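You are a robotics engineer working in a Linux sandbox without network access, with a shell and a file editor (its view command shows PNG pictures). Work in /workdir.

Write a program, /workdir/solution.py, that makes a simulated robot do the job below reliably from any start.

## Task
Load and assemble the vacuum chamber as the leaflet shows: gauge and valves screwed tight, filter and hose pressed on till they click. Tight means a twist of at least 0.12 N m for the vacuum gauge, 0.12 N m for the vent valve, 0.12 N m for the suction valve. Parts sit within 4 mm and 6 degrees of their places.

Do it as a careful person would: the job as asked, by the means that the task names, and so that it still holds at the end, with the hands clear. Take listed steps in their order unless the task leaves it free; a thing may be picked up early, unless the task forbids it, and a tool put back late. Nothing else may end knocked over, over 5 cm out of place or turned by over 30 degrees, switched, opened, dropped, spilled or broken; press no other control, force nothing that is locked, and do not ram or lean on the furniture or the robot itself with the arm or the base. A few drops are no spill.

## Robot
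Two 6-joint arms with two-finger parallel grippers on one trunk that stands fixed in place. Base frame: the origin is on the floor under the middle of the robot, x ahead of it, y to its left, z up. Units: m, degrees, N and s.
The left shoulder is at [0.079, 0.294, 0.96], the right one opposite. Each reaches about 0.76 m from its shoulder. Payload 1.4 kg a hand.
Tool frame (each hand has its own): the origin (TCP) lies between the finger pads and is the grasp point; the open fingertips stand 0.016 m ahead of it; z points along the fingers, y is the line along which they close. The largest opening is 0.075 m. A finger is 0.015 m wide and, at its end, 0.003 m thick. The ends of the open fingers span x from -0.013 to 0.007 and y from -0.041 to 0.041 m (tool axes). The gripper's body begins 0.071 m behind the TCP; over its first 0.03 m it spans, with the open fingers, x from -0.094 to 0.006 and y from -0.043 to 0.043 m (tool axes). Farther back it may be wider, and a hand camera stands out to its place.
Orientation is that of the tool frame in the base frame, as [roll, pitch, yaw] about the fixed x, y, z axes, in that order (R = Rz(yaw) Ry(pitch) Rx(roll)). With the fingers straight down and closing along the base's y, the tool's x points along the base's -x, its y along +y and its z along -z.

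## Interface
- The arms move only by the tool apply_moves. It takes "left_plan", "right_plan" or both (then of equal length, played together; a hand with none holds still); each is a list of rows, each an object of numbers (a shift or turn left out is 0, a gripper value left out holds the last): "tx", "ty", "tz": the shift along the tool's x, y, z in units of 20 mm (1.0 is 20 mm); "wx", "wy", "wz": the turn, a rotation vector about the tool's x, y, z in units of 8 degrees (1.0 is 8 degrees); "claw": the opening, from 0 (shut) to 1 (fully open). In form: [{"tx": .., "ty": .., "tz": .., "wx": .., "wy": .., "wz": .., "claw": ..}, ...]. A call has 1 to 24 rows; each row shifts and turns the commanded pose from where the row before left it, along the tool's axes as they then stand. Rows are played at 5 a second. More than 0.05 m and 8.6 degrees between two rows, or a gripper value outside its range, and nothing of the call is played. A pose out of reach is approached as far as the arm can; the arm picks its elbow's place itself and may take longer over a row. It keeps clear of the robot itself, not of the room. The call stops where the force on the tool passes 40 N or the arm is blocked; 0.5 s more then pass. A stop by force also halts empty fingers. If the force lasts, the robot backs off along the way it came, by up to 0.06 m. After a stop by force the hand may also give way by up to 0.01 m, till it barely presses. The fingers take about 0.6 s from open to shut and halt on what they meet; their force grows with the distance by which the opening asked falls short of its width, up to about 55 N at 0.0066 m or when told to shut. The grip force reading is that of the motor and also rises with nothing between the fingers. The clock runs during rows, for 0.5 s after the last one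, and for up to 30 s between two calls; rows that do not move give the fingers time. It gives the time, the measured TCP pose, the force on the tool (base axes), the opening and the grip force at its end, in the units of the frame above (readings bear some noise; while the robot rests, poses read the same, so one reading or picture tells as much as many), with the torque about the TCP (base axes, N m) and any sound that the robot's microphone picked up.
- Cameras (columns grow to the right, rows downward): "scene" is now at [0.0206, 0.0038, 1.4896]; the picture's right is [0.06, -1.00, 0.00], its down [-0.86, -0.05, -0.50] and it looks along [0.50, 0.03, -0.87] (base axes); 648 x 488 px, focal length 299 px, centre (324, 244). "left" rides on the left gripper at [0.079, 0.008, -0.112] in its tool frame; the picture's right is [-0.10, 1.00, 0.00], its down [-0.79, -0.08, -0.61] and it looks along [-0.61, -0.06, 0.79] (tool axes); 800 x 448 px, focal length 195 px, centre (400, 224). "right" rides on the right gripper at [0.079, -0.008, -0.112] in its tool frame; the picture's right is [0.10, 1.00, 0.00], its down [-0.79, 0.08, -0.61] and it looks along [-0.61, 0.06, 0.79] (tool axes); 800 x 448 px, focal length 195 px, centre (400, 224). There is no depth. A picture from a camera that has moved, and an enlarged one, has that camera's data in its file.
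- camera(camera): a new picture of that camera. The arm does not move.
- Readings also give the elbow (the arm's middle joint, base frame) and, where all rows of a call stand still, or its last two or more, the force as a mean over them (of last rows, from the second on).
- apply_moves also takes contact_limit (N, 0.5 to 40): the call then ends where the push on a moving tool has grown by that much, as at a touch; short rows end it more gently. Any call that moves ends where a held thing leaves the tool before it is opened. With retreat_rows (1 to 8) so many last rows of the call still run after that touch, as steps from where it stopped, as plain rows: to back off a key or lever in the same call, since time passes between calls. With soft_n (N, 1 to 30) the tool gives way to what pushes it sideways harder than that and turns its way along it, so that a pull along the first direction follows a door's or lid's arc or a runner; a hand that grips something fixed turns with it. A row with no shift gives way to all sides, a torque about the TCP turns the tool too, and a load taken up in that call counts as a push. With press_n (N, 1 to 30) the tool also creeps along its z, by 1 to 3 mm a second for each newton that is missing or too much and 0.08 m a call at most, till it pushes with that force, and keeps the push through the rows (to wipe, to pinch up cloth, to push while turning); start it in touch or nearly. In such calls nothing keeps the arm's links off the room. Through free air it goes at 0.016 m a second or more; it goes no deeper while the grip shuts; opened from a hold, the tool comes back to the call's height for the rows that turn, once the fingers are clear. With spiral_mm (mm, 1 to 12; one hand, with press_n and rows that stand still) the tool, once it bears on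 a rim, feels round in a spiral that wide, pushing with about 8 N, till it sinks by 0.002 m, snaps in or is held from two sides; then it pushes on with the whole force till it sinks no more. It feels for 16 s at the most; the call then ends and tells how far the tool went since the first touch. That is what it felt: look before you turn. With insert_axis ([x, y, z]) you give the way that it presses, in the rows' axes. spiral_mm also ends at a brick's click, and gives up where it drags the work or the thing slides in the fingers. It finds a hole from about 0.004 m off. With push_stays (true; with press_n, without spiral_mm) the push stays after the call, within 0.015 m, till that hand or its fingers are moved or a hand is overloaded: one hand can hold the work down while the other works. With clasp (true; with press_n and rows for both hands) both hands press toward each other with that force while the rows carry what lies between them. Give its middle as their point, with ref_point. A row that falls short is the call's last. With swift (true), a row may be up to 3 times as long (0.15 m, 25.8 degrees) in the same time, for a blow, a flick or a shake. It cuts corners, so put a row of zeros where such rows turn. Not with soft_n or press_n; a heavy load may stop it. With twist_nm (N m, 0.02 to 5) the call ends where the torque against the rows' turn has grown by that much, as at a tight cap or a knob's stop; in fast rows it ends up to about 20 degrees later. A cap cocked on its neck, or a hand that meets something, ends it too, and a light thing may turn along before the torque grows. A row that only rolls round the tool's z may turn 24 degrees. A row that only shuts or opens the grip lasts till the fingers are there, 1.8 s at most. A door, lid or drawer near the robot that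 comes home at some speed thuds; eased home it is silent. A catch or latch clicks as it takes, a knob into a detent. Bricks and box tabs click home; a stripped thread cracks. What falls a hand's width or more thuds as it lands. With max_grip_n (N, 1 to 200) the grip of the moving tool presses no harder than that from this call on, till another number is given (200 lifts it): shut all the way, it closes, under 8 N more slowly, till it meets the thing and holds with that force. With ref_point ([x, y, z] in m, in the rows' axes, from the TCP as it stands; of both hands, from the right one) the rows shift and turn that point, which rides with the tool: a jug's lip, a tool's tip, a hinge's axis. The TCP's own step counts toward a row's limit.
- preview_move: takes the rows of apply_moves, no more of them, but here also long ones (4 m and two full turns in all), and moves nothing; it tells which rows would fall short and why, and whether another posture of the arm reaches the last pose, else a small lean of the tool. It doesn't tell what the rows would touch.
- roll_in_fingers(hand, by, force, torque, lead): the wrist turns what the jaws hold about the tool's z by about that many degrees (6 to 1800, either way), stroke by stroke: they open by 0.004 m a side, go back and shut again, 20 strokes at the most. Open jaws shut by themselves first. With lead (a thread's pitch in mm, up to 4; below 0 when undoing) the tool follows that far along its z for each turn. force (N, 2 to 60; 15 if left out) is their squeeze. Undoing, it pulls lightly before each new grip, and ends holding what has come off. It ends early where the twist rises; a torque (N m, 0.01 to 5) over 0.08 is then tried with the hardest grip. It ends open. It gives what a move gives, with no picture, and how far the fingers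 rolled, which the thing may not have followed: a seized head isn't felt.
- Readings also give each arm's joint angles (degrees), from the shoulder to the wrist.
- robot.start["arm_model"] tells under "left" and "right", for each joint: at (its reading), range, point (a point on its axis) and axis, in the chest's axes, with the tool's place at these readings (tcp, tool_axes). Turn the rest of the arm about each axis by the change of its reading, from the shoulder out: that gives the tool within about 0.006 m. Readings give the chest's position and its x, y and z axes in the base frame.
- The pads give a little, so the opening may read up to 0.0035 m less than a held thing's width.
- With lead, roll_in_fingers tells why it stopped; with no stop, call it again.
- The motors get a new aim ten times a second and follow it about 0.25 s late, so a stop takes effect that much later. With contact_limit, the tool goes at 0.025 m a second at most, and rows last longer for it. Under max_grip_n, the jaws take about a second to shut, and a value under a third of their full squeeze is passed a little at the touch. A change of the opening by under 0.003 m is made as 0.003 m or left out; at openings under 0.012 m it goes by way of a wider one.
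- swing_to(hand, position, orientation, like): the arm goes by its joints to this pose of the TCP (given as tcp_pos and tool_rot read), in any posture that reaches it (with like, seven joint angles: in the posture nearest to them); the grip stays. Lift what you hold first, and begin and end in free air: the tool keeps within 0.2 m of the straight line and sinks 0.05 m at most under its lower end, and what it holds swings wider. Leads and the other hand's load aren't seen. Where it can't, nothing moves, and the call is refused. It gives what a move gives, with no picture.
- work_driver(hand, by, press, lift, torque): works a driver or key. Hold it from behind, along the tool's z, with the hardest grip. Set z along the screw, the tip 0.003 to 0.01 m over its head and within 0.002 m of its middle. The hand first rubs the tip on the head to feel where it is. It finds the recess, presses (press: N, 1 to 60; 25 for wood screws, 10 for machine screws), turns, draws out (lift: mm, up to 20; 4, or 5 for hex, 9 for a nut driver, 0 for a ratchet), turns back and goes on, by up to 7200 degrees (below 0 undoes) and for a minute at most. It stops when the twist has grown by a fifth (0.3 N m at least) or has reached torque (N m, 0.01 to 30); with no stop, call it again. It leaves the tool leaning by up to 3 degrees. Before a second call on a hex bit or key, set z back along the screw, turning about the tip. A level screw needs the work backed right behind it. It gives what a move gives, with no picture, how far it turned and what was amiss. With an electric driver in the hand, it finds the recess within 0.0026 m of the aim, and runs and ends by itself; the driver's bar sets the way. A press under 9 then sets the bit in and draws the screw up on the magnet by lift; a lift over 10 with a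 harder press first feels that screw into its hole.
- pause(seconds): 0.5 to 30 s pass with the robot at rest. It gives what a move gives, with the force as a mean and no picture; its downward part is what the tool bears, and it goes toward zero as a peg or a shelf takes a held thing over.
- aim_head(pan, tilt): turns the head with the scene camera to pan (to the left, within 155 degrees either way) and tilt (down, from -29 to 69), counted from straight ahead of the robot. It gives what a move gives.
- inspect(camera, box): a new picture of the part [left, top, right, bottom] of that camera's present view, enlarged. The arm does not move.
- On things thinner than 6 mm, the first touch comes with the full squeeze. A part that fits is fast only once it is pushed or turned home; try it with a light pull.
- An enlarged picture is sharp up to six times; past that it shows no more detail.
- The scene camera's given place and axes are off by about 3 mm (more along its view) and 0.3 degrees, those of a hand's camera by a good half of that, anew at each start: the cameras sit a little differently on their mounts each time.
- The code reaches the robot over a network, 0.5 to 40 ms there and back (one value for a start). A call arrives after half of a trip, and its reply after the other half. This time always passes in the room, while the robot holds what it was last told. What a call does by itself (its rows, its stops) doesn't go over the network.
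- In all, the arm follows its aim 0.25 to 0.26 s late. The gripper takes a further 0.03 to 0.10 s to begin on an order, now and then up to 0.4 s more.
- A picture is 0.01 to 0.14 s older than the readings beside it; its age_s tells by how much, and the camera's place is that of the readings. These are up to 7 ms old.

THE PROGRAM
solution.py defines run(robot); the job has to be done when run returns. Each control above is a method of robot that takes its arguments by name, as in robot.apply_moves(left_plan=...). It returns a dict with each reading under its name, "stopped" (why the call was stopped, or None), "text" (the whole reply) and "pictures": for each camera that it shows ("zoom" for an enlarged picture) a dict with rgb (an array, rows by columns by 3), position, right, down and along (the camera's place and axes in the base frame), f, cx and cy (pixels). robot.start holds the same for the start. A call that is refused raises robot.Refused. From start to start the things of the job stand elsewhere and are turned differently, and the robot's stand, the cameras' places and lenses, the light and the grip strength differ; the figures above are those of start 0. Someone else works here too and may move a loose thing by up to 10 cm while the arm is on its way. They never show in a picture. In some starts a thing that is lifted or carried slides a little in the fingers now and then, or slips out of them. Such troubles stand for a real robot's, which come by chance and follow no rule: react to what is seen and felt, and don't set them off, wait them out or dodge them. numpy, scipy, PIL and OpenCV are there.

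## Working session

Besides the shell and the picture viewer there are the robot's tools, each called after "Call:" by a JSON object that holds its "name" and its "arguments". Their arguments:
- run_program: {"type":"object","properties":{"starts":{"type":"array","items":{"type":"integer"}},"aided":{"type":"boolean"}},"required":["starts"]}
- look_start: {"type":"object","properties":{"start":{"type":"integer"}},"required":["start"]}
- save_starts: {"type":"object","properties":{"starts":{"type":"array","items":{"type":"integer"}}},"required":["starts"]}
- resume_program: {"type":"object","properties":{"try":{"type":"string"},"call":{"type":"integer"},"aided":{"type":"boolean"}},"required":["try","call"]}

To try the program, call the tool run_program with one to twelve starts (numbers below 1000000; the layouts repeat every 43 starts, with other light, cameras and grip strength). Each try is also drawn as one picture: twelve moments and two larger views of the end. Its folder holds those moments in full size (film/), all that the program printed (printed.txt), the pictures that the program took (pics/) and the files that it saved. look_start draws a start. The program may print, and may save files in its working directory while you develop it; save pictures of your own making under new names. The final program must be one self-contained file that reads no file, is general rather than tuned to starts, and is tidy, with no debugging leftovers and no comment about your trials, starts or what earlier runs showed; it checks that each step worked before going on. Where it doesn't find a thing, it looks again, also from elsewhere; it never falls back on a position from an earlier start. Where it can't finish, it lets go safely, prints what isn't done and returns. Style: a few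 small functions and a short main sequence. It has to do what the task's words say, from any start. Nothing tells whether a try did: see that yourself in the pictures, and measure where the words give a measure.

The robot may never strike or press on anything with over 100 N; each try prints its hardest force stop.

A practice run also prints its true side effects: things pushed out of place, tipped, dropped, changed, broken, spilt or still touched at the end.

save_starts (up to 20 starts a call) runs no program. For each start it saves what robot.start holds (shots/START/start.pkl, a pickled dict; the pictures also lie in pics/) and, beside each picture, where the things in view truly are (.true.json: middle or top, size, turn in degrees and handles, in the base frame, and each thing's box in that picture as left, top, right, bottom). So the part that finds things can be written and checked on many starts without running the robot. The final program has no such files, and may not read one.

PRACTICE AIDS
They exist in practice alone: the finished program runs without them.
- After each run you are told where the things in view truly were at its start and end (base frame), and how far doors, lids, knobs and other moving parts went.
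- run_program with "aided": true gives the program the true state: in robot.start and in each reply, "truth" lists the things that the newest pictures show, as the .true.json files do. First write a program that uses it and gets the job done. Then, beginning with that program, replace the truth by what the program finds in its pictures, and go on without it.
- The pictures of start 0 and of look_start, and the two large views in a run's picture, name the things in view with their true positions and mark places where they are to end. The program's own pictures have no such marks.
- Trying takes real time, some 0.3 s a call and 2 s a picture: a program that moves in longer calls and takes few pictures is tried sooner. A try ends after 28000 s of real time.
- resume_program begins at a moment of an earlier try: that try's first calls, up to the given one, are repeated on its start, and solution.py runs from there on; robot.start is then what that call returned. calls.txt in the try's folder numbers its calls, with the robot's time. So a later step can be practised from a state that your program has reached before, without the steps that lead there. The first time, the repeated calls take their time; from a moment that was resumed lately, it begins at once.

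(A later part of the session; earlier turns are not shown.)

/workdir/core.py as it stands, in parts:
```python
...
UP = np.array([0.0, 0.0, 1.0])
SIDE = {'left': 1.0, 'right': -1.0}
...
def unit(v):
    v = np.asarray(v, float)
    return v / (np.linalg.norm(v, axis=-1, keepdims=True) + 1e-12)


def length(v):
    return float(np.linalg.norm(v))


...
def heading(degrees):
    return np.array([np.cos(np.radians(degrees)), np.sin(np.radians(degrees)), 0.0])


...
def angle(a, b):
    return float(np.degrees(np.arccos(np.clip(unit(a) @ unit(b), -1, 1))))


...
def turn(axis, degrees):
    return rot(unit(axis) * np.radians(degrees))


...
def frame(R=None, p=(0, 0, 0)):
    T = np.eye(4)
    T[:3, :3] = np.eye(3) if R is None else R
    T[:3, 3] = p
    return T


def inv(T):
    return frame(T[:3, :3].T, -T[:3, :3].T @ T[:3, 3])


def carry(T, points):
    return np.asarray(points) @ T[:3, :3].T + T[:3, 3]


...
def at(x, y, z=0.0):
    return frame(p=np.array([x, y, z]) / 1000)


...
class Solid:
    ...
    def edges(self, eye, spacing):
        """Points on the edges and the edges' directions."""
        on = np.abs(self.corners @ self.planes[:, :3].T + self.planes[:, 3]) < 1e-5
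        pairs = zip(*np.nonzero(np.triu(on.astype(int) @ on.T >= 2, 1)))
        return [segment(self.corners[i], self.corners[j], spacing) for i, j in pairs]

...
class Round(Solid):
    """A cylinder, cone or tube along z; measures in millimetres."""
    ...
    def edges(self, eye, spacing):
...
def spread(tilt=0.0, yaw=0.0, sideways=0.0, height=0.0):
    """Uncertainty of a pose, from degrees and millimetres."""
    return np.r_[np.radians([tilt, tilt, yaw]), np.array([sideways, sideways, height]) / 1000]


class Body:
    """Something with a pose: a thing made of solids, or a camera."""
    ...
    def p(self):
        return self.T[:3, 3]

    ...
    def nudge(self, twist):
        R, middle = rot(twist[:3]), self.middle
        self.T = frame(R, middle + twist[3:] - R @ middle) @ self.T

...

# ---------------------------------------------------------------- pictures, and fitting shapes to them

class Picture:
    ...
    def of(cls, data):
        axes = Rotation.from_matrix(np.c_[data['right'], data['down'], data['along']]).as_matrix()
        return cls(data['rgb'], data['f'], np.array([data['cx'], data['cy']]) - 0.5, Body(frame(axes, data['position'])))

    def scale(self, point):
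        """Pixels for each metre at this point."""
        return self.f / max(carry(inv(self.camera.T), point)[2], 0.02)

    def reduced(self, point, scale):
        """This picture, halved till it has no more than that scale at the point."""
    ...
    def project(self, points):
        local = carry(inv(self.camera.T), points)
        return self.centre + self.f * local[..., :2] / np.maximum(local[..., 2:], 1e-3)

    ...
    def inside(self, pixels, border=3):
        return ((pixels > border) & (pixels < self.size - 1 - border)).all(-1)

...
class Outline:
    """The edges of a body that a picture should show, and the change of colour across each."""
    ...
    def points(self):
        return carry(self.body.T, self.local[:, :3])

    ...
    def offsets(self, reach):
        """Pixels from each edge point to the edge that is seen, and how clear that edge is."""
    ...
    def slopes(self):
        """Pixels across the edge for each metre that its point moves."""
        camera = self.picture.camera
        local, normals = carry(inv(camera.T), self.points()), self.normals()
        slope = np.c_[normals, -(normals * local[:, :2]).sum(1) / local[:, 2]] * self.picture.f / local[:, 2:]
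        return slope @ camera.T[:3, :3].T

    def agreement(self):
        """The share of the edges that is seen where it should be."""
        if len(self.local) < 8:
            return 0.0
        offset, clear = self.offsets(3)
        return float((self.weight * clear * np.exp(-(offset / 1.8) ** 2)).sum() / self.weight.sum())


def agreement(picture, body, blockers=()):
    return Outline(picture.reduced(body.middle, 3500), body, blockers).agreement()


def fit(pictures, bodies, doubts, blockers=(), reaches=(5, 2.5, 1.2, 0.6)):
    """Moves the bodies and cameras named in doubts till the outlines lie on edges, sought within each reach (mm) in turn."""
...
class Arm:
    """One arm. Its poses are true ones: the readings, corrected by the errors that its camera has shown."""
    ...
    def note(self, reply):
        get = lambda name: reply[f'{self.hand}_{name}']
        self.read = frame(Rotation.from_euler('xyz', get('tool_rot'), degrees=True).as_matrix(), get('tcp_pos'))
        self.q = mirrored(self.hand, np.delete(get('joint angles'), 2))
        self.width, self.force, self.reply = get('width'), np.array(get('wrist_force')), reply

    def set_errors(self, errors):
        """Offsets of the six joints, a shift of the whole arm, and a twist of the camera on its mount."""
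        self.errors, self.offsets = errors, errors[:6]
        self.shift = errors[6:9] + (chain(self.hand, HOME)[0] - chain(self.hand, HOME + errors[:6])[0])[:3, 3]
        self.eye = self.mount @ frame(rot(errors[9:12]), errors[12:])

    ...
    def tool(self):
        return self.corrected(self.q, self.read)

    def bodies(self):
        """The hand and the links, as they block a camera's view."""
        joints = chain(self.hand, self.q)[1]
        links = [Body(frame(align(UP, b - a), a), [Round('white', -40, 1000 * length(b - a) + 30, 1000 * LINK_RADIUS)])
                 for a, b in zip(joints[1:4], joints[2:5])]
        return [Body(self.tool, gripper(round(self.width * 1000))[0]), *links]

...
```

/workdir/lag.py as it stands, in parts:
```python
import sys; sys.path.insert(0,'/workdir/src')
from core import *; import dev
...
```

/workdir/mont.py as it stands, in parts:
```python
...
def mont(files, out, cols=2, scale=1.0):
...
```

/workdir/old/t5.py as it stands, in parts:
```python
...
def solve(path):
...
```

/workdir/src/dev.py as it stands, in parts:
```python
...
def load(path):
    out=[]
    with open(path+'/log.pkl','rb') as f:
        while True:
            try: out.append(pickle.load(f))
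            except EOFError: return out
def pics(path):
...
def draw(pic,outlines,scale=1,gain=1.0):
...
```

```bash
cd /workdir && ls -la old | head -60; for r in runs/00[5-9]*; do echo $r $(ls $r/pics | wc -l) $(ls $r/pics | sed 's/.*_//' | sort | uniq -c | tr '\n' ' '); done
```

```text
total 80
drwxr-xr-x 3 agent agent 4096 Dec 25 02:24 .
drwxr-xr-x 9 agent agent 4096 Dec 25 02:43 ..
-rw-r--r-- 1 agent agent 2513 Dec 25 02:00 refine.py
drwxr-xr-x 3 agent agent 4096 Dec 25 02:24 src1
-rw-r--r-- 1 agent agent  653 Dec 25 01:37 t1.py
-rw-r--r-- 1 agent agent 1746 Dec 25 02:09 t10.py
-rw-r--r-- 1 agent agent  412 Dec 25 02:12 t11.py
-rw-r--r-- 1 agent agent  705 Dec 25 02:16 t12.py
-rw-r--r-- 1 agent agent  795 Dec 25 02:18 t13.py
-rw-r--r-- 1 agent agent 3985 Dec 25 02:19 t14.py
-rw-r--r-- 1 agent agent  979 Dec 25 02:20 t15.py
-rw-r--r-- 1 agent agent  842 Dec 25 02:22 t16.py
-rw-r--r-- 1 agent agent 1191 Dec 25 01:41 t2.py
-rw-r--r-- 1 agent agent  566 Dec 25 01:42 t3.py
-rw-r--r-- 1 agent agent  778 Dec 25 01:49 t4.py
-rw-r--r-- 1 agent agent 2482 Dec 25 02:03 t5.py
-rw-r--r-- 1 agent agent 3465 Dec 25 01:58 t6.py
-rw-r--r-- 1 agent agent 1875 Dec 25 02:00 t7.py
-rw-r--r-- 1 agent agent 1650 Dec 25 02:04 t8.py
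-rw-r--r-- 1 agent agent 2119 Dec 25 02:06 t9.py
runs/005_start0 8 2 left.json 2 left.png 1 right.json 1 right.png 1 scene.json 1 scene.png
runs/006_start0 72 11 left.json 11 left.png 11 right.json 11 right.png 2 scene.json 2 scene.png 12 zoom.json 12 zoom.png
runs/006_start23 72 11 left.json 11 left.png 11 right.json 11 right.png 2 scene.json 2 scene.png 12 zoom.json 12 zoom.png
runs/006_start4 72 11 left.json 11 left.png 11 right.json 11 right.png 2 scene.json 2 scene.png 12 zoom.json 12 zoom.png
runs/007_start4 146 16 left.json 16 left.png 15 right.json 15 right.png 2 scene.json 2 scene.png 40 zoom.json 40 zoom.png
runs/008_start29 148 15 left.json 15 left.png 16 right.json 16 right.png 2 scene.json 2 scene.png 41 zoom.json 41 zoom.png
runs/008_start4 134 16 left.json 16 left.png 12 right.json 12 right.png 2 scene.json 2 scene.png 37 zoom.json 37 zoom.png
runs/009_start0 6 1 left.json 1 left.png 1 right.json 1 right.png 1 scene.json 1 scene.png
```

```bash
cd /workdir && cat old/refine.py old/t14.py; python - <<'EOF'
import sys; sys.path.insert(0,'src')
import dev
for r in ('007_start4','008_start29','008_start4'):
    P=dev.pics('runs/'+r); print(r,[(p['n'],p['tag'],p['cam'][0]+p['kind'][0]) for p in P][:70])
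EOF
```

```text
"""joint refinement of shape parameters, bodies and cameras"""
from t6 import *
def refine(sets,build,par,iters=5,reach=(5,4,3,3,2),prior=3.0):
    names=list(par)
    for it in range(iters):
        S=build(**par); SD=[build(**{**par,n:par[n]+0.002}) for n in names]
        Hs=np.eye(len(names))/prior**2; gs=np.zeros(len(names)); back=[]
        for B,V in sets:
            for b in B:
                if b.name in S: b.solids=S[b.name]
            movers=list({id(b):b for b in [*B,*(v.camera for v in V)] if b.doubt.any()}.values()); col={id(b):6*i for i,b in enumerate(movers)}
            n=6*len(movers); d=np.concatenate([b.doubt for b in movers]); H=np.zeros((n+len(names),)*2); g=np.zeros(len(H)); H[:n,:n]=np.eye(n)
            for v in V:
                for b in B:
                    if not v.inside(v.project(b.middle),-v.f*b.radius/length(b.middle-v.camera.p)): continue
                    o=Outline(v,b,[*v.blk,*B])
                    if len(o.local)<5: continue
                    r=reach[min(it,len(reach)-1)]; off,cl=o.offsets(r); sl=o.slopes(); X=o.points(); J=np.zeros((len(X),len(H)))
                    for m,s in ((b,1),(v.camera,-1)):
                        if id(m) in col: J[:,col[id(m)]:col[id(m)]+6]=s*np.c_[np.cross(X-m.middle,sl),sl]*m.doubt
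                    if b.name in S:
                        eye=carry(inv(b.T),v.camera.p); base=np.vstack([e for s in b.solids for e in s.edges(eye,o.spacing)])
                        for k,sd in enumerate(SD):
                            if all(np.array_equal(x.corners,y.corners) and getattr(x,'wall',0)==getattr(y,'wall',0) for x,y in zip(sd[b.name],b.solids)): continue
                            e=np.vstack([e for s in sd[b.name] for e in s.edges(eye,o.spacing)])
                            if len(e)==len(base): J[:,n+k]=((((e-base)[o.which,:3]/0.002).clip(-0.003,0.003)@b.T[:3,:3].T)*sl).sum(1)
                    w=o.weight*cl/(1+(2.5*off/r)**2)**2/(0.7*r)**2
                    H+=J.T@(J*w[:,None]); g+=J.T@(w*off)
            Hi=np.linalg.inv(H[:n,:n]); Hs+=H[n:,n:]-H[n:,:n]@Hi@H[:n,n:]; gs+=g[n:]-H[n:,:n]@Hi@g[:n]; back.append((movers,Hi,H[:n,n:],g[:n],d))
        st=np.linalg.solve(Hs,gs)
        for movers,Hi,C,g,d in back:
            for b,t in zip(movers,((Hi@(g-C@st))*d).reshape(-1,6)): b.nudge(t)
        for n_,s in zip(names,st): par[n_]+=float(np.clip(s,-1.5,1.5))
    sd=np.sqrt(np.diag(np.linalg.inv(Hs)))
    print(' '.join(f'{n}={par[n]:.2f}({s:.2f})' for n,s in zip(names,sd)))
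    return par
from refine import *
SIG={'brass':((0,.3,.95),(.8,.2,.35)),'tan':((.1,.35,.55),(.4,.13,.2)),'red':((0,1.2,.4),(.7,.45,.3)),'blue':((0,-.55,-.9),(.7,.3,.45)),'black':((-.7,0,0),(.3,.12,.15)),'white':((.7,0,0),(.3,.12,.15))}
def cname(s): return [k for k,v in COLOURS.items() if np.allclose(v,s.colour)][0]
def search(v,body,centre,Rs,reach=0.012):
    d=length(centre-v.camera.p); k=v.f/d/1000; n=int((body.radius+reach)*1000*1.3); r=int(body.radius*1000*1.3); u=v.project(centre)
    g=np.stack(np.meshgrid(*[np.arange(-n,n+1)]*2),-1)*k+u; m=v.sample(g)
    neutral=(np.abs(m[...,1:])<0.25).all(-1); m=m-np.median(m[neutral],0)
    like={c:(np.exp(-0.5*(((m-mu)/sg)**2).sum(-1))-0.25).astype(np.float32) for c,(mu,sg) in SIG.items()}
    best=[]
    for R in Rs:
        T=frame(R,centre-R@body.pivot); lab=np.zeros((2*r+1,)*2,np.uint8); names=[cname(s) for s in body.solids]
        for i in np.argsort([-length(carry(T,s.corners.mean(0))-v.camera.p) for s in body.solids]):
            P=(v.project(carry(T,body.solids[i].corners))-u)/k+r
            cv2.fillConvexPoly(lab,cv2.convexHull(np.int32(P*16)),names.index(names[i])+1,shift=4)
        sc=sum(cv2.matchTemplate(like[c],np.float32(lab==names.index(c)+1),cv2.TM_CCORR) for c in set(names) if c in like)
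        y,x=np.unravel_index(sc.argmax(),sc.shape); p=v.camera.p+v.rays(u+(np.array([x,y])+r-n)*k)*d
        best.append((sc.max(),frame(R,p-R@body.pivot)))
    return max(best,key=lambda x:x[0])
SIDEWAYS=frame(turn([0,1,0],90))
def build(nf,nz,cr,cz,bf,b0,b1,nr,ny,l0,l1,lx,lr,fr,fz,fr2,fz2,fr3,kr,kz,kr2,kz2,kr3,bz,br,gf,gz,gn,g0,gr,g1,gr2,gd,sk,fk,kk):
    return {'vent valve':[hexagon('brass',0,nz,nf,30),Round('red',nz+.5,b0-.5,cr),hexagon('brass',b0,b1,bf,30),Round('steel',b1,ny,nr),Round('red',l0,l1,lr,place=at(lx,0))],
     'air filter':[Round('black',0,fz,fr,bore=fk),Round('tan',fz,fz2,fr2),Round('tan',fz2,34,fr2,fr3)],
     'hose coupler':[Round('steel',0,kz,kr,bore=kk),Round('blue',kz,kz2,kr2),Round('blue',kz2,33,kr2,kr3),Round('brass',10,16,br,place=at(0,0,bz)@SIDEWAYS),Round('blue',16,26,4,place=at(0,0,bz)@SIDEWAYS)],
     'vacuum gauge':[hexagon('brass',0,gz,gf,30),Round('brass',gz,g0,gn),Round('black',g0,g1,gr),Round('black',g1,47.7,gr,gr2),Round('white',47.7,48,gd)]}
par=dict(nf=19.5,nz=11,cr=10,cz=0,bf=20,b0=16,b1=42,nr=3.5,ny=54,l0=14,l1=40,lx=12.5,lr=2.2,fr=9,fz=12,fr2=8.5,fz2=28,fr3=5.5,kr=10.5,kz=14,kr2=11,kz2=30,kr3=9,bz=23,br=3.3,gf=18,gz=12,gn=6,g0=28,gr=24,g1=46.5,gr2=23,gd=21.7,sk=5,fk=4,kk=4.5)
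if __name__=='__main__':
  S=build(**par); sets=[]; ims=[]
  for s in (4,29):
    B,V=pickle.load(open(f'/tmp/008_start{s}.pkl','rb'))
    for t in load(f'runs/008_start{s}')[0]['reply']['truth']:
        if t['name'] not in S: continue
        b=Body(np.eye(4),S[t['name']],spread(5,10,3,3),t['name']); c=np.array(t['centre'])
        vs=[v for v in V if v.tag==t['name'] and v.f>500]
        Rs=[turn(UP,h)@turn([0,1,0],t['tilt'])@turn(UP,r) for h in range(0,360,10) for r in (range(0,360,30) if t['tilt'] and 'filter' not in b.name else [0])]
        t0=time.time(); sc,b.T=search(vs[0],b,c,Rs); t1=time.time()
        O=fit(vs[:1],[b],reaches=(6,4,2)); b.doubt=spread(5,10,3,3)
        for v in vs[1:]:
            T=b.T; cams=v.camera.T; d=b.doubt; b.doubt=spread(); v.camera.doubt=spread(0.5,0.5,2,2); fit([v],[b],v.blk,(24,12,6)); b.doubt=d
        O=fit(vs,[b],reaches=(8,5,3)); print(s,b.name,round(sc),round(t1-t0,1),[round(o.agreement(),2) for o in O],(b.middle-c)*1000,angle(b.axis,UP))
        sets.append(([b],vs))
  pickle.dump(sets,open('/tmp/small.pkl','wb'))
def show(sets):
    ims=[]
    for (b,),vs in sets:
        for v in vs[:4]:
            im=draw(v,[Outline(v,b,v.blk)],gain=1.8); u=v.project(b.middle); k=v.f/length(v.camera.p-b.middle)*b.radius*1.1
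            ims.append(cv2.warpAffine(im,np.array([[k/130,0,u[0]-k],[0,k/130,u[1]-k]]),(260,260),flags=cv2.WARP_INVERSE_MAP|cv2.INTER_CUBIC))
    mont(ims,'v/a.png',7,1)
if __name__=='__main__': show(sets)
007_start4 [(0, '', 'ss'), (0, '', 'rr'), (0, '', 'll'), (4, '', 'ss'), (5, 'chamber pot', 'sz'), (6, 'cup carrier', 'sz'), (7, 'silicone cup', 'sz'), (8, 'rim gasket', 'sz'), (9, 'chamber lid', 'sz'), (10, 'vacuum gauge', 'sz'), (11, 'vent valve', 'sz'), (12, 'suction valve', 'sz'), (13, 'air filter', 'sz'), (14, 'hose coupler', 'sz'), (15, 'fittings holder', 'sz'), (18, 'sideopen', 'sz'), (19, 'sideopen', 'rr'), (22, 'frontopen', 'sz'), (23, 'frontopen', 'rr'), (26, 'frontshut', 'sz'), (27, 'frontshut', 'rr'), (30, 'chamber lid', 'rr'), (31, 'chamber lid', 'rz'), (33, 'chamber lid', 'rr'), (34, 'chamber lid', 'rz'), (36, 'chamber lid', 'rr'), (37, 'chamber lid', 'rz'), (39, 'chamber lid', 'rr'), (40, 'chamber lid', 'rz'), (42, 'vent valve', 'rr'), (43, 'vent valve', 'rz'), (45, 'air filter', 'rr'), (46, 'air filter', 'rz'), (48, 'air filter', 'rr'), (49, 'air filter', 'rz'), (51, 'air filter', 'rr'), (52, 'air filter', 'rz'), (54, 'vacuum gauge', 'rr'), (55, 'vacuum gauge', 'rz'), (57, 'vacuum gauge', 'rr'), (58, 'vacuum gauge', 'rz'), (60, 'vacuum gauge', 'rr'), (61, 'vacuum gauge', 'rz'), (64, 'hose coupler', 'll'), (65, 'hose coupler', 'lz'), (67, 'hose coupler', 'll'), (68, 'hose coupler', 'lz'), (70, 'hose coupler', 'll'), (71, 'hose coupler', 'lz'), (73, 'hose coupler', 'll'), (74, 'hose coupler', 'lz'), (76, 'rim gasket', 'll'), (77, 'rim gasket', 'lz'), (79, 'rim gasket', 'll'), (80, 'rim gasket', 'lz'), (82, 'rim gasket', 'll'), (83, 'rim gasket', 'lz'), (85, 'cup carrier', 'll'), (86, 'cup carrier', 'lz'), (88, 'cup carrier', 'll'), (89, 'cup carrier', 'lz'),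 (91, 'cup carrier', 'll'), (92, 'cup carrier', 'lz'), (94, 'cup carrier', 'll'), (95, 'cup carrier', 'lz'), (97, 'chamber pot', 'll'), (98, 'chamber pot', 'lz'), (100, 'chamber pot', 'll'), (101, 'chamber pot', 'lz'), (103, 'chamber pot', 'll')]
008_start29 [(0, '', 'ss'), (0, '', 'rr'), (0, '', 'll'), (4, '', 'ss'), (5, 'chamber pot', 'sz'), (6, 'cup carrier', 'sz'), (7, 'silicone cup', 'sz'), (8, 'rim gasket', 'sz'), (9, 'chamber lid', 'sz'), (10, 'vacuum gauge', 'sz'), (11, 'vent valve', 'sz'), (12, 'suction valve', 'sz'), (13, 'air filter', 'sz'), (14, 'hose coupler', 'sz'), (15, 'vacuum pump', 'sz'), (16, 'fittings holder', 'sz'), (18, 'chamber lid', 'rr'), (19, 'chamber lid', 'rz'), (21, 'chamber lid', 'rr'), (22, 'chamber lid', 'rz'), (24, 'chamber lid', 'rr'), (25, 'chamber lid', 'rz'), (27, 'chamber lid', 'rr'), (28, 'chamber lid', 'rz'), (30, 'vent valve', 'rr'), (31, 'vent valve', 'rz'), (33, 'vent valve', 'rr'), (34, 'vent valve', 'rz'), (36, 'vent valve', 'rr'), (37, 'vent valve', 'rz'), (39, 'air filter', 'rr'), (40, 'air filter', 'rz'), (42, 'air filter', 'rr'), (43, 'air filter', 'rz'), (45, 'air filter', 'rr'), (46, 'air filter', 'rz'), (48, 'air filter', 'rr'), (49, 'air filter', 'rz'), (51, 'vacuum gauge', 'rr'), (52, 'vacuum gauge', 'rz'), (54, 'vacuum gauge', 'rr'), (55, 'vacuum gauge', 'rz'), (57, 'vacuum gauge', 'rr'), (58, 'vacuum gauge', 'rz'), (60, 'vacuum gauge', 'rr'), (61, 'vacuum gauge', 'rz'), (64, 'hose coupler', 'll'), (65, 'hose coupler', 'lz'), (67, 'hose coupler', 'll'), (68, 'hose coupler', 'lz'), (70, 'hose coupler', 'll'), (71, 'hose coupler', 'lz'), (73, 'hose coupler', 'll'), (74, 'hose coupler', 'lz'), (76, 'rim gasket', 'll'), (77, 'rim gasket', 'lz'), (79, 'rim gasket', 'll'), (80, 'rim gasket', 'lz'), (82, 'rim gasket', 'll'),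 (83, 'rim gasket', 'lz'), (85, 'cup carrier', 'll'), (86, 'cup carrier', 'lz'), (88, 'cup carrier', 'll'), (89, 'cup carrier', 'lz'), (91, 'cup carrier', 'll'), (92, 'cup carrier', 'lz'), (94, 'cup carrier', 'll'), (95, 'cup carrier', 'lz'), (97, 'chamber pot', 'll'), (98, 'chamber pot', 'lz')]
008_start4 [(0, '', 'ss'), (0, '', 'rr'), (0, '', 'll'), (4, '', 'ss'), (5, 'chamber pot', 'sz'), (6, 'cup carrier', 'sz'), (7, 'silicone cup', 'sz'), (8, 'rim gasket', 'sz'), (9, 'chamber lid', 'sz'), (10, 'vacuum gauge', 'sz'), (11, 'vent valve', 'sz'), (12, 'suction valve', 'sz'), (13, 'air filter', 'sz'), (14, 'hose coupler', 'sz'), (15, 'fittings holder', 'sz'), (17, 'chamber lid', 'rr'), (18, 'chamber lid', 'rz'), (20, 'chamber lid', 'rr'), (21, 'chamber lid', 'rz'), (23, 'chamber lid', 'rr'), (24, 'chamber lid', 'rz'), (26, 'chamber lid', 'rr'), (27, 'chamber lid', 'rz'), (29, 'vent valve', 'rr'), (30, 'vent valve', 'rz'), (32, 'air filter', 'rr'), (33, 'air filter', 'rz'), (35, 'air filter', 'rr'), (36, 'air filter', 'rz'), (38, 'air filter', 'rr'), (39, 'air filter', 'rz'), (41, 'vacuum gauge', 'rr'), (42, 'vacuum gauge', 'rz'), (44, 'vacuum gauge', 'rr'), (45, 'vacuum gauge', 'rz'), (47, 'vacuum gauge', 'rr'), (48, 'vacuum gauge', 'rz'), (51, 'hose coupler', 'll'), (52, 'hose coupler', 'lz'), (54, 'hose coupler', 'll'), (55, 'hose coupler', 'lz'), (57, 'hose coupler', 'll'), (58, 'hose coupler', 'lz'), (60, 'hose coupler', 'll'), (61, 'hose coupler', 'lz'), (63, 'rim gasket', 'll'), (64, 'rim gasket', 'lz'), (66, 'rim gasket', 'll'), (67, 'rim gasket', 'lz'), (69, 'rim gasket', 'll'), (70, 'rim gasket', 'lz'), (72, 'cup carrier', 'll'), (73, 'cup carrier', 'lz'), (75, 'cup carrier', 'll'), (76, 'cup carrier', 'lz'), (78, 'cup carrier', 'll'), (79, 'cup carrier', 'lz'),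 (81, 'cup carrier', 'll'), (82, 'cup carrier', 'lz'), (84, 'chamber pot', 'll'), (85, 'chamber pot', 'lz'), (87, 'chamber pot', 'll'), (88, 'chamber pot', 'lz'), (90, 'chamber pot', 'll'), (91, 'chamber pot', 'lz'), (93, 'chamber pot', 'll'), (94, 'chamber pot', 'lz')]
```

```bash
cd /workdir && cat > refine.py <<'EOF'
"""offline: joint refinement of shape parameters, bodies and cameras"""
import sys,pickle; sys.path.insert(0,'/workdir/src')
from core import *; import dev; from mont import mont
TRUE={'chamber pot':'pot','cup carrier':'carrier','silicone cup':'cup','rim gasket':'gasket','chamber lid':'lid','vacuum gauge':'gauge','air filter':'filter','hose coupler':'coupler','vent valve':'vent valve','suction valve':'suction valve'}
class O2(Outline):
    def keep(self,mask):
        if not hasattr(self,'which'): self.which=np.arange(len(self.local))
        self.which=self.which[mask]; self.local=self.local[mask]
def spacing(pic,b): return max(b.radius/22,2.5/pic.scale(b.middle))
def refine(sets,build,par,free,iters=5,mmreach=(1.5,1,0.8,0.6,0.6),prior=2.0):
    names=list(free)
    for it in range(iters):
        S=build(par); SD=[build({**par,n:par[n]+0.002}) for n in names]
        Hs=np.eye(len(names))/prior**2; gs=np.zeros(len(names)); back=[]
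        for B,V in sets:
            for b in B:
                if b.name in S: b.solids=S[b.name]
            movers=list({id(b):b for b in [*B,*(v.camera for v in V)] if b.doubt.any()}.values()); col={id(b):6*i for i,b in enumerate(movers)}
            n=6*len(movers); d=np.concatenate([b.doubt for b in movers]); H=np.zeros((n+len(names),)*2); g=np.zeros(len(H)); H[:n,:n]=np.eye(n)
            for b in movers:
                if not hasattr(b,'moved'): b.moved=np.zeros(6)
                g[col[id(b)]:col[id(b)]+6]=-b.moved
            for v0 in V:
                for b in B:
                    if not v0.inside(v0.project(b.middle),-v0.scale(b.middle)*b.radius) or carry(inv(v0.camera.T),b.middle)[2]<0.03: continue
                    mmr=mmreach[min(it,len(mmreach)-1)]; v=v0.reduced(b.middle,6500/mmr)
                    o=O2(v,b,[*v0.blk,*B])
                    if len(o.local)<8: continue
                    r=max(2,round(mmr/1000*v.scale(b.middle))); off,cl=o.offsets(r); sl=o.slopes(); X=o.points(); J=np.zeros((len(X),len(H)))
                    for m,s in ((b,1),(v.camera,-1)):
                        if id(m) in col: J[:,col[id(m)]:col[id(m)]+6]=s*np.c_[np.cross(X-m.middle,sl),sl]*m.doubt
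                    if b.name in S:
                        eye=carry(inv(b.T),v.camera.p); sp=spacing(v,b); base=np.vstack([e for s in b.solids for e in s.edges(eye,sp)])
                        for k,sd in enumerate(SD):
                            if all(np.array_equal(x.corners,y.corners) and getattr(x,'wall',0)==getattr(y,'wall',0) for x,y in zip(sd[b.name],b.solids)): continue
                            e=np.vstack([e for s in sd[b.name] for e in s.edges(eye,sp)])
                            if len(e)==len(base): J[:,n+k]=((((e-base)[o.which,:3]/0.002).clip(-0.003,0.003)@b.T[:3,:3].T)*sl).sum(1)
                    w=o.weight*cl/(1+(2.5*off/r)**2)**2/(0.4*r)**2*min(1,60/len(off))
                    H+=J.T@(J*w[:,None]); g+=J.T@(w*off)
            Hi=np.linalg.inv(H[:n,:n]); Hs+=H[n:,n:]-H[n:,:n]@Hi@H[:n,n:]; gs+=g[n:]-H[n:,:n]@Hi@g[:n]; back.append((movers,Hi,H[:n,n:],g[:n],d))
        st=np.linalg.solve(Hs,gs) if names else np.zeros(0)
        for movers,Hi,C,g,d in back:
            for b,t in zip(movers,((Hi@(g-C@st))).reshape(-1,6)): b.moved+=t; b.nudge(t*b.doubt)
        for n_,s in zip(names,st): par[n_]+=float(np.clip(s,-1,1))
    if names:
        sd=np.sqrt(np.diag(np.linalg.inv(Hs))); print(' '.join(f'{n}={par[n]:.2f}({s:.2f})' for n,s in zip(names,sd)))
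    return par
class Fake:
    def __init__(s,start): s.start=start
def scenes(path,S,skip=lambda n:False):
    P=dev.pics(path); L=dev.load(path); st=dict(L[0]['reply']); st['pictures']={p['cam']:p for p in P[:3]}
    errs=pickle.load(open(path+'/state.pkl','rb'))[1]; arms={h:Arm(Fake(st),h) for h in SIDE}
    for a,e in zip(arms.values(),errs): a.set_errors(e)
    out={}
    for p in P[3:]:
        if p['cam']=='scene' or not p['truth'] or skip(p['n']): continue
        a=arms[p['cam']]; a.note(p['state']); key=(p['cam'],a.read.tobytes())
        if key not in out:
            cam=Body(a.tool@a.eye); cam.doubt=spread(1,1,5,5); out[key]=([],[],cam,set())
        B,V,cam,seen=out[key]; v=Picture.of(p); v.camera=cam; v.blk=a.bodies()[:1]; v.n=p['n']; V.append(v)
        for t in p['truth']:
            n=TRUE.get(t['name'])
            if n in S and t['tilt']<=1 and (n,tuple(t['centre'])) not in seen:
                seen.add((n,tuple(t['centre']))); c=np.array(t['centre']); h=t['size'][2]/2; on=t['foot_top_z'][0]==0.74
                if not on and n in ('coupler',): continue
                b=Body(frame(turn(UP,t['yaw']),[c[0],c[1],0.74 if on else c[2]-h]),S[n]); b.name=n; b.doubt=spread(0 if on else 0.5,0.4 if n!='gauge' else 10,0.3,0 if on else 0.3); b.T0=b.T; B.append(b)
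    return [(B,V) for B,V,_,_ in out.values() if len(B)>1]
def sheet(sets,name,out='v/a.jpg',cols=4,size=400,most=12):
    ims=[]
    for B,V in sets:
        for v in V:
            for b in B:
                if b.name==name and v.scale(b.middle)*b.radius>60 and v.inside(v.project(b.middle)):
                    im=dev.draw(v,[Outline(v,b,[*v.blk,*B])],scale=2,gain=min(2.5,110/np.median(v.rgb))); u=v.project(b.middle)*2; k=v.scale(b.middle)*b.radius*2.1
                    ims.append(cv2.warpAffine(im,np.array([[2*k/size,0,u[0]-k],[0,2*k/size,u[1]-k]]),(size,size),flags=cv2.WARP_INVERSE_MAP|cv2.INTER_LINEAR))
    mont([ims[i] for i in np.unique(np.linspace(0,len(ims)-1,most).astype(int))],out,cols,1)
EOF
cat > r1.py <<'EOF'
from refine import *
par=dict(pz0=2,pr0=79.9,pz=6,pb=77.3,ph=85,pR=80,cz0=0.5,cz=3.8,cR=75,sr=7.7,sz=64.5,sr2=6.5,ch=68,rz=13.3,rR=22.3,rb=20.2,rx=42,u0=17.5,u1=21.5,ub=1.3,uh=58,lb=20.2,fz=40,gb=82,gz=10.5,gi=73.7,gR=86.5,gh=15,
 l0=6.4,l1=16.8,lR=86,kr=12.5,kz=38,kr2=11.2,kh=41,dz=20.5,dr=14.8,th=27.6,pc=56.3,t0=3.6,t1=5.5,t2=4.5)
def build(q):
    globals().update(q)
    lid = [Round('glass', l0, l1, lR), Round('black', l1, kz, kr), Round('black', kz, kh, kr, kr2)]
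    for colour,a,stud in (('black',90,t0),('blue',210,t1),('red',330,t2)):
        x,y,_=heading(a)*pc; lid += [Round(colour, l1, dz, dr, place=at(x, y)), Round('brass', dz, th, stud, place=at(x, y))]
    return dict(pot=[Round('grey', pz0, pz, pr0), Round('grey', pz, ph-.3, pR, bore=pb), Round('white', ph-.3, ph, pR, bore=pb)],
      carrier=[Round('green', cz0, cz, cR), Round('green', cz, sz, sr), Round('green', sz, ch, sr, sr2)]+[Round('green', cz, rz, rR, bore=rb, place=at(x, 0)) for x in (-rx, rx)],
      cup=[Round('grey',0,uh-.3,u0,u1,bore=u0-ub),Round('white',uh-.3,uh,u1,bore=u1-ub),Round('purple',fz-1,fz,u0+(u1-u0)*fz/uh-ub+0.1)],
      gasket=[Round('red', 0, gz, gR, bore=gb), Round('red', gz, gh, gR, bore=gi)],lid=lid)
if __name__=='__main__':
    sets=scenes('runs/012_start4',build(par),lambda n:n>136); print(len(sets))
    refine(sets,build,par,[],3,(5,3,2))
    refine(sets,build,par,[k for k in par if k not in ()],5)
    pickle.dump((sets,par),open('/tmp/r1.pkl','wb')); sheet(sets,'cup')
EOF
time python r1.py
```

```text
29
pz0=3.75(0.48) pr0=79.98(0.09) pz=5.51(0.38) pb=76.96(0.05) ph=83.72(0.19) pR=79.95(0.05) cz0=2.92(0.34) cz=3.26(0.28) cR=75.13(0.10) sr=7.46(0.11) sz=64.15(0.75) sr2=6.51(0.18) ch=67.69(0.37) rz=12.57(0.29) rR=22.06(0.07) rb=20.25(0.06) rx=42.12(0.09) u0=17.79(0.11) u1=22.09(0.03) ub=1.89(0.04) uh=57.20(0.20) lb=20.20(2.00) fz=39.83(0.27) gb=80.58(0.22) gz=9.66(0.17) gi=74.02(0.11) gR=86.69(0.10) gh=14.14(0.09) l0=6.72(0.32) l1=16.60(0.28) lR=85.65(0.10) kr=11.94(0.12) kz=38.79(0.84) kr2=11.54(0.27) kh=40.16(0.40) dz=20.18(0.27) dr=14.69(0.06) th=26.67(0.30) pc=56.04(0.10) t0=3.72(0.24) t1=5.19(0.09) t2=3.98(0.19)
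real	0m25.445s
user	0m41.297s
sys	0m1.344s
```

View /workdir/v/a.jpg

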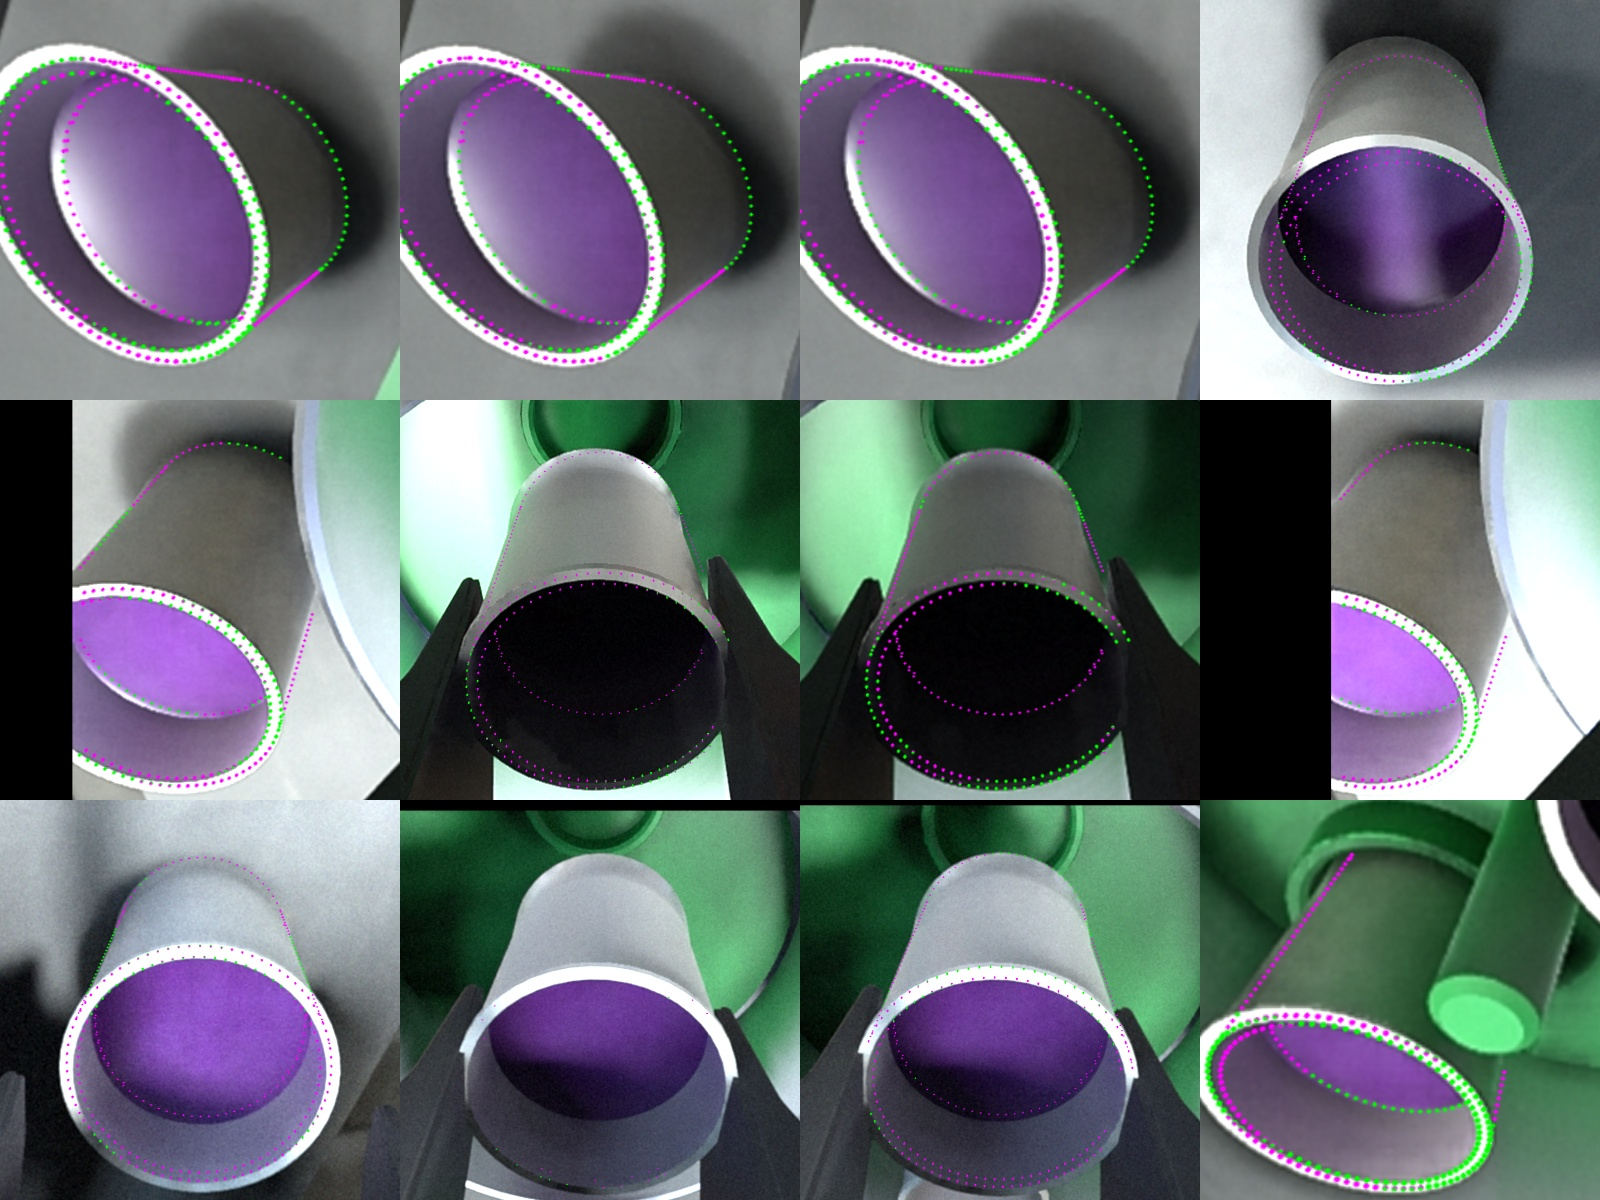

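```bash
cd /workdir && cat > r1.py <<'EOF'
from refine import *
par=dict(pz0=3,pr0=79.9,pz=6,pb=77,ph=85,pR=80,cz0=1.5,cz=4,cR=75,sr=7.5,sz=66.5,sr2=6.2,ch=68,rz=13.5,rR=22.1,rb=20.2,rx=42,u0=17.0,u1=21.3,ub=1.3,uh=58,lb=20.3,lo=22.6,lz=56.7,uz=1.5,fz=40,fr=19,gb=81,gz=10.5,gi=74,gR=86.6,gh=15,
 l0=6.4,l1=16.8,lR=86,kr=12,kz=39.5,kr2=10.8,kh=41,dz=20.5,dr=14.8,th=27.6,pc=56.1,t0=3.6,t1=5.3,t2=4.2)
def build(q):
    globals().update(q)
    lid = [Round('glass', l0, l1, lR), Round('black', l1, kz, kr), Round('black', kz, kh, kr, kr2)]
    for colour,a,stud in (('black',90,t0),('blue',210,t1),('red',330,t2)):
        x,y,_=heading(a)*pc; lid += [Round(colour, l1, dz, dr, place=at(x, y)), Round('brass', dz, th, stud, place=at(x, y))]
    return dict(pot=[Round('grey', pz0, pz, pr0), Round('grey', pz, ph-.3, pR, bore=pb), Round('white', ph-.3, ph, pR, bore=pb)],
      carrier=[Round('green', cz0, cz, cR), Round('green', cz, sz, sr), Round('green', sz, ch, sr, sr2)]+[Round('green', cz, rz, rR, bore=rb, place=at(x, 0)) for x in (-rx, rx)],
      cup=[Round('grey',uz,lz,u0,u1,bore=u0-(u1-lb)),Round('grey',lz,uh-.2,lo,bore=lb),Round('white',uh-.2,uh,lo,bore=lb),Round('purple',fz-.1,fz,fr)],
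      gasket=[Round('red', 0, gz, gR, bore=gb), Round('red', gz, gh, gR, bore=gi)],lid=lid)
if __name__=='__main__':
    sets=scenes('runs/012_start4',build(par),lambda n:n>136); print(len(sets))
    refine(sets,build,par,[],4,(6,4,3,2))
    refine(sets,build,par,[k for k in par if k not in ('ph','uh','gh','kh','ch','ub')],8,(2,2,1.5,1.2,1,0.8,0.6))
    pickle.dump((sets,par),open('/tmp/r1.pkl','wb')); sheet(sets,'cup')
EOF
time python r1.py
```

```text
29
pz0=6.39(0.30) pr0=79.77(0.07) pz=6.48(0.27) pb=76.68(0.04) pR=79.82(0.03) cz0=4.16(0.23) cz=4.16(0.22) cR=75.00(0.09) sr=7.78(0.07) sz=65.95(0.23) sr2=6.11(0.17) rz=13.24(0.24) rR=21.96(0.07) rb=20.15(0.06) rx=42.19(0.08) u0=18.65(0.07) u1=20.90(0.03) lb=20.90(0.02) lo=23.26(0.02) lz=57.93(0.04) uz=1.15(0.25) fz=40.61(0.18) fr=19.68(0.10) gb=81.99(0.14) gz=10.47(0.12) gi=74.41(0.09) gR=86.79(0.09) l0=6.58(0.24) l1=17.97(0.17) lR=85.12(0.10) kr=11.86(0.10) kz=40.96(0.23) kr2=11.71(0.24) dz=21.25(0.17) dr=14.74(0.05) th=27.84(0.22) pc=56.00(0.09) t0=3.67(0.24) t1=5.10(0.08) t2=3.90(0.15)
real	0m39.928s
user	1m8.696s
sys	0m0.736s
```

View /workdir/v/a.jpg

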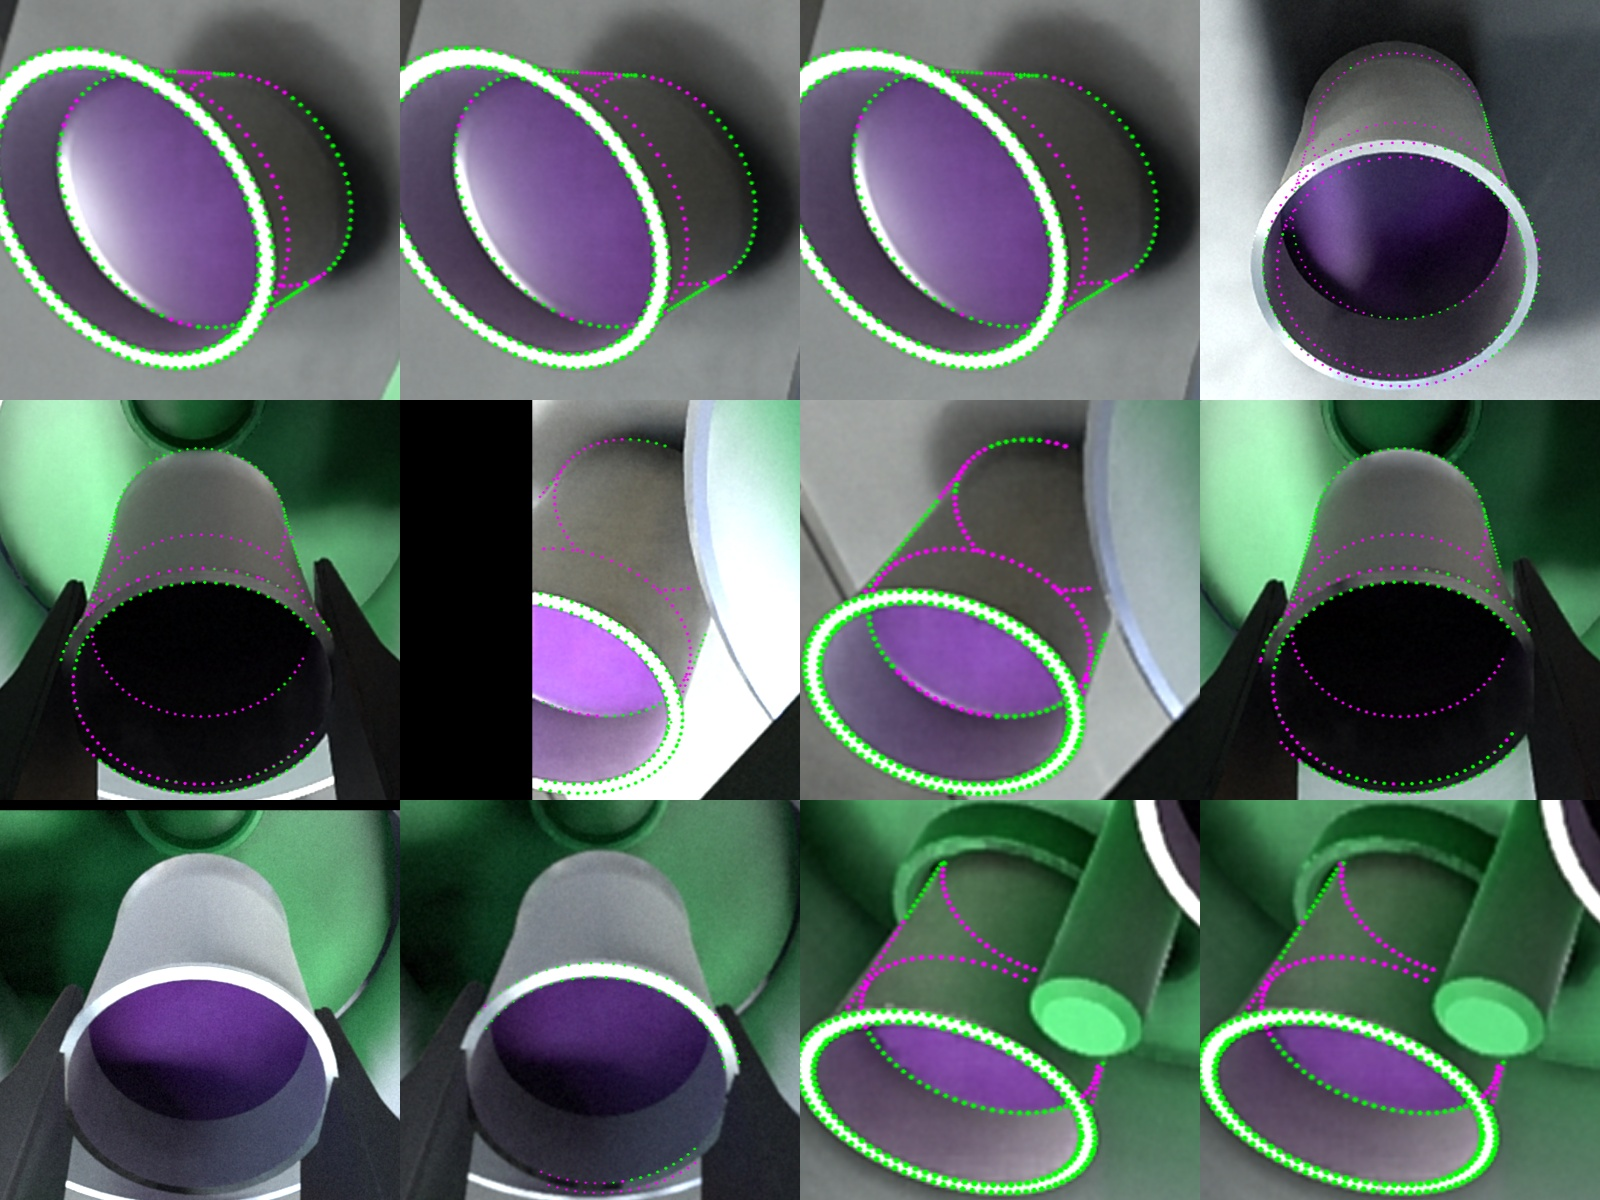

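```bash
cd /workdir && cat > r2.py <<'EOF'
from r1 import *
sets=scenes('runs/012_start4',build(par),lambda n:n not in (78,79,83,84,88,89,103,104,107,108))
ims=[]
for B,V in sets:
    cup=max([b for b in B if b.name=='cup'],key=lambda b:b.p[2]); big=[b for b in B if b.name in('pot','carrier')]
    for b in big: b.doubt=spread(0,0.4,0.3,0.3 if b.name=='carrier' else 0)
    fit(V,big,{V[0].camera:spread(0.4,0.4,5,5),big[1]:big[1].doubt},[*V[0].blk,cup],(5,3,2,1,0.6))
    c0=cup.p.copy(); T0=cup.T
    print(V[0].n,'cam',V[0].camera.p,'cup',c0,'agree',[round(agreement(V[1],b,[*V[0].blk,*B]),2) for b in big])
    fit(V[:1],[cup],{cup:spread(1,0,4,4)},V[0].blk,(3,2,1,0.5)); d=cup.p-c0; s=unit(cup.middle-V[0].camera.p)
    print('   free fit',d*1000,'along',d@s*1000,length(cup.middle-V[0].camera.p),angle(cup.axis,UP))
    if V[0].n in(88,107): ims.append(dev.draw(V[0],[Outline(V[0],cup,V[0].blk)],scale=2,gain=1.8)[:,400:1250])
mont(ims,'v/a.jpg',2,1)
EOF
time python r2.py
```

```text
78 cam [0.3915 0.1961 1.0212] cup [0.385 0.112 0.856] agree [0.56, 0.62]
   free fit [0.2861 2.8333 4.1114] along -4.99486437746565 0.1546852800420508 0.6983638323763279
83 cam [0.3902 0.1907 0.9936] cup [0.382 0.109 0.828] agree [0.53, 0.55]
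   free fit [0.6948 2.1067 2.6956] along -3.4257537944463454 0.1554740978670971 0.6738409656083356
88 cam [0.3896 0.1884 0.9969] cup [0.383 0.106 0.831] agree [0.53, 0.56]
   free fit [-0.1254  2.4305  3.0412] along -3.8499465892256803 0.15559982350504192 0.5870776923224604
103 cam [ 0.39   -0.0527  1.028 ] cup [0.38  0.027 0.861] agree [0.3, 0.43]
   free fit [ 2.0922 -2.3823  4.4272] along -5.123221324748235 0.15405829251540187 0.7947937822861012
107 cam [ 0.3901 -0.0502  0.9992] cup [0.382 0.028 0.83 ] agree [0.36, 0.54]
   free fit [ 1.6302 -1.0848  5.1226] along -5.046166159090583 0.15500883526386525 0.22147989000380622
real	0m3.278s
user	0m3.257s
sys	0m0.188s
```

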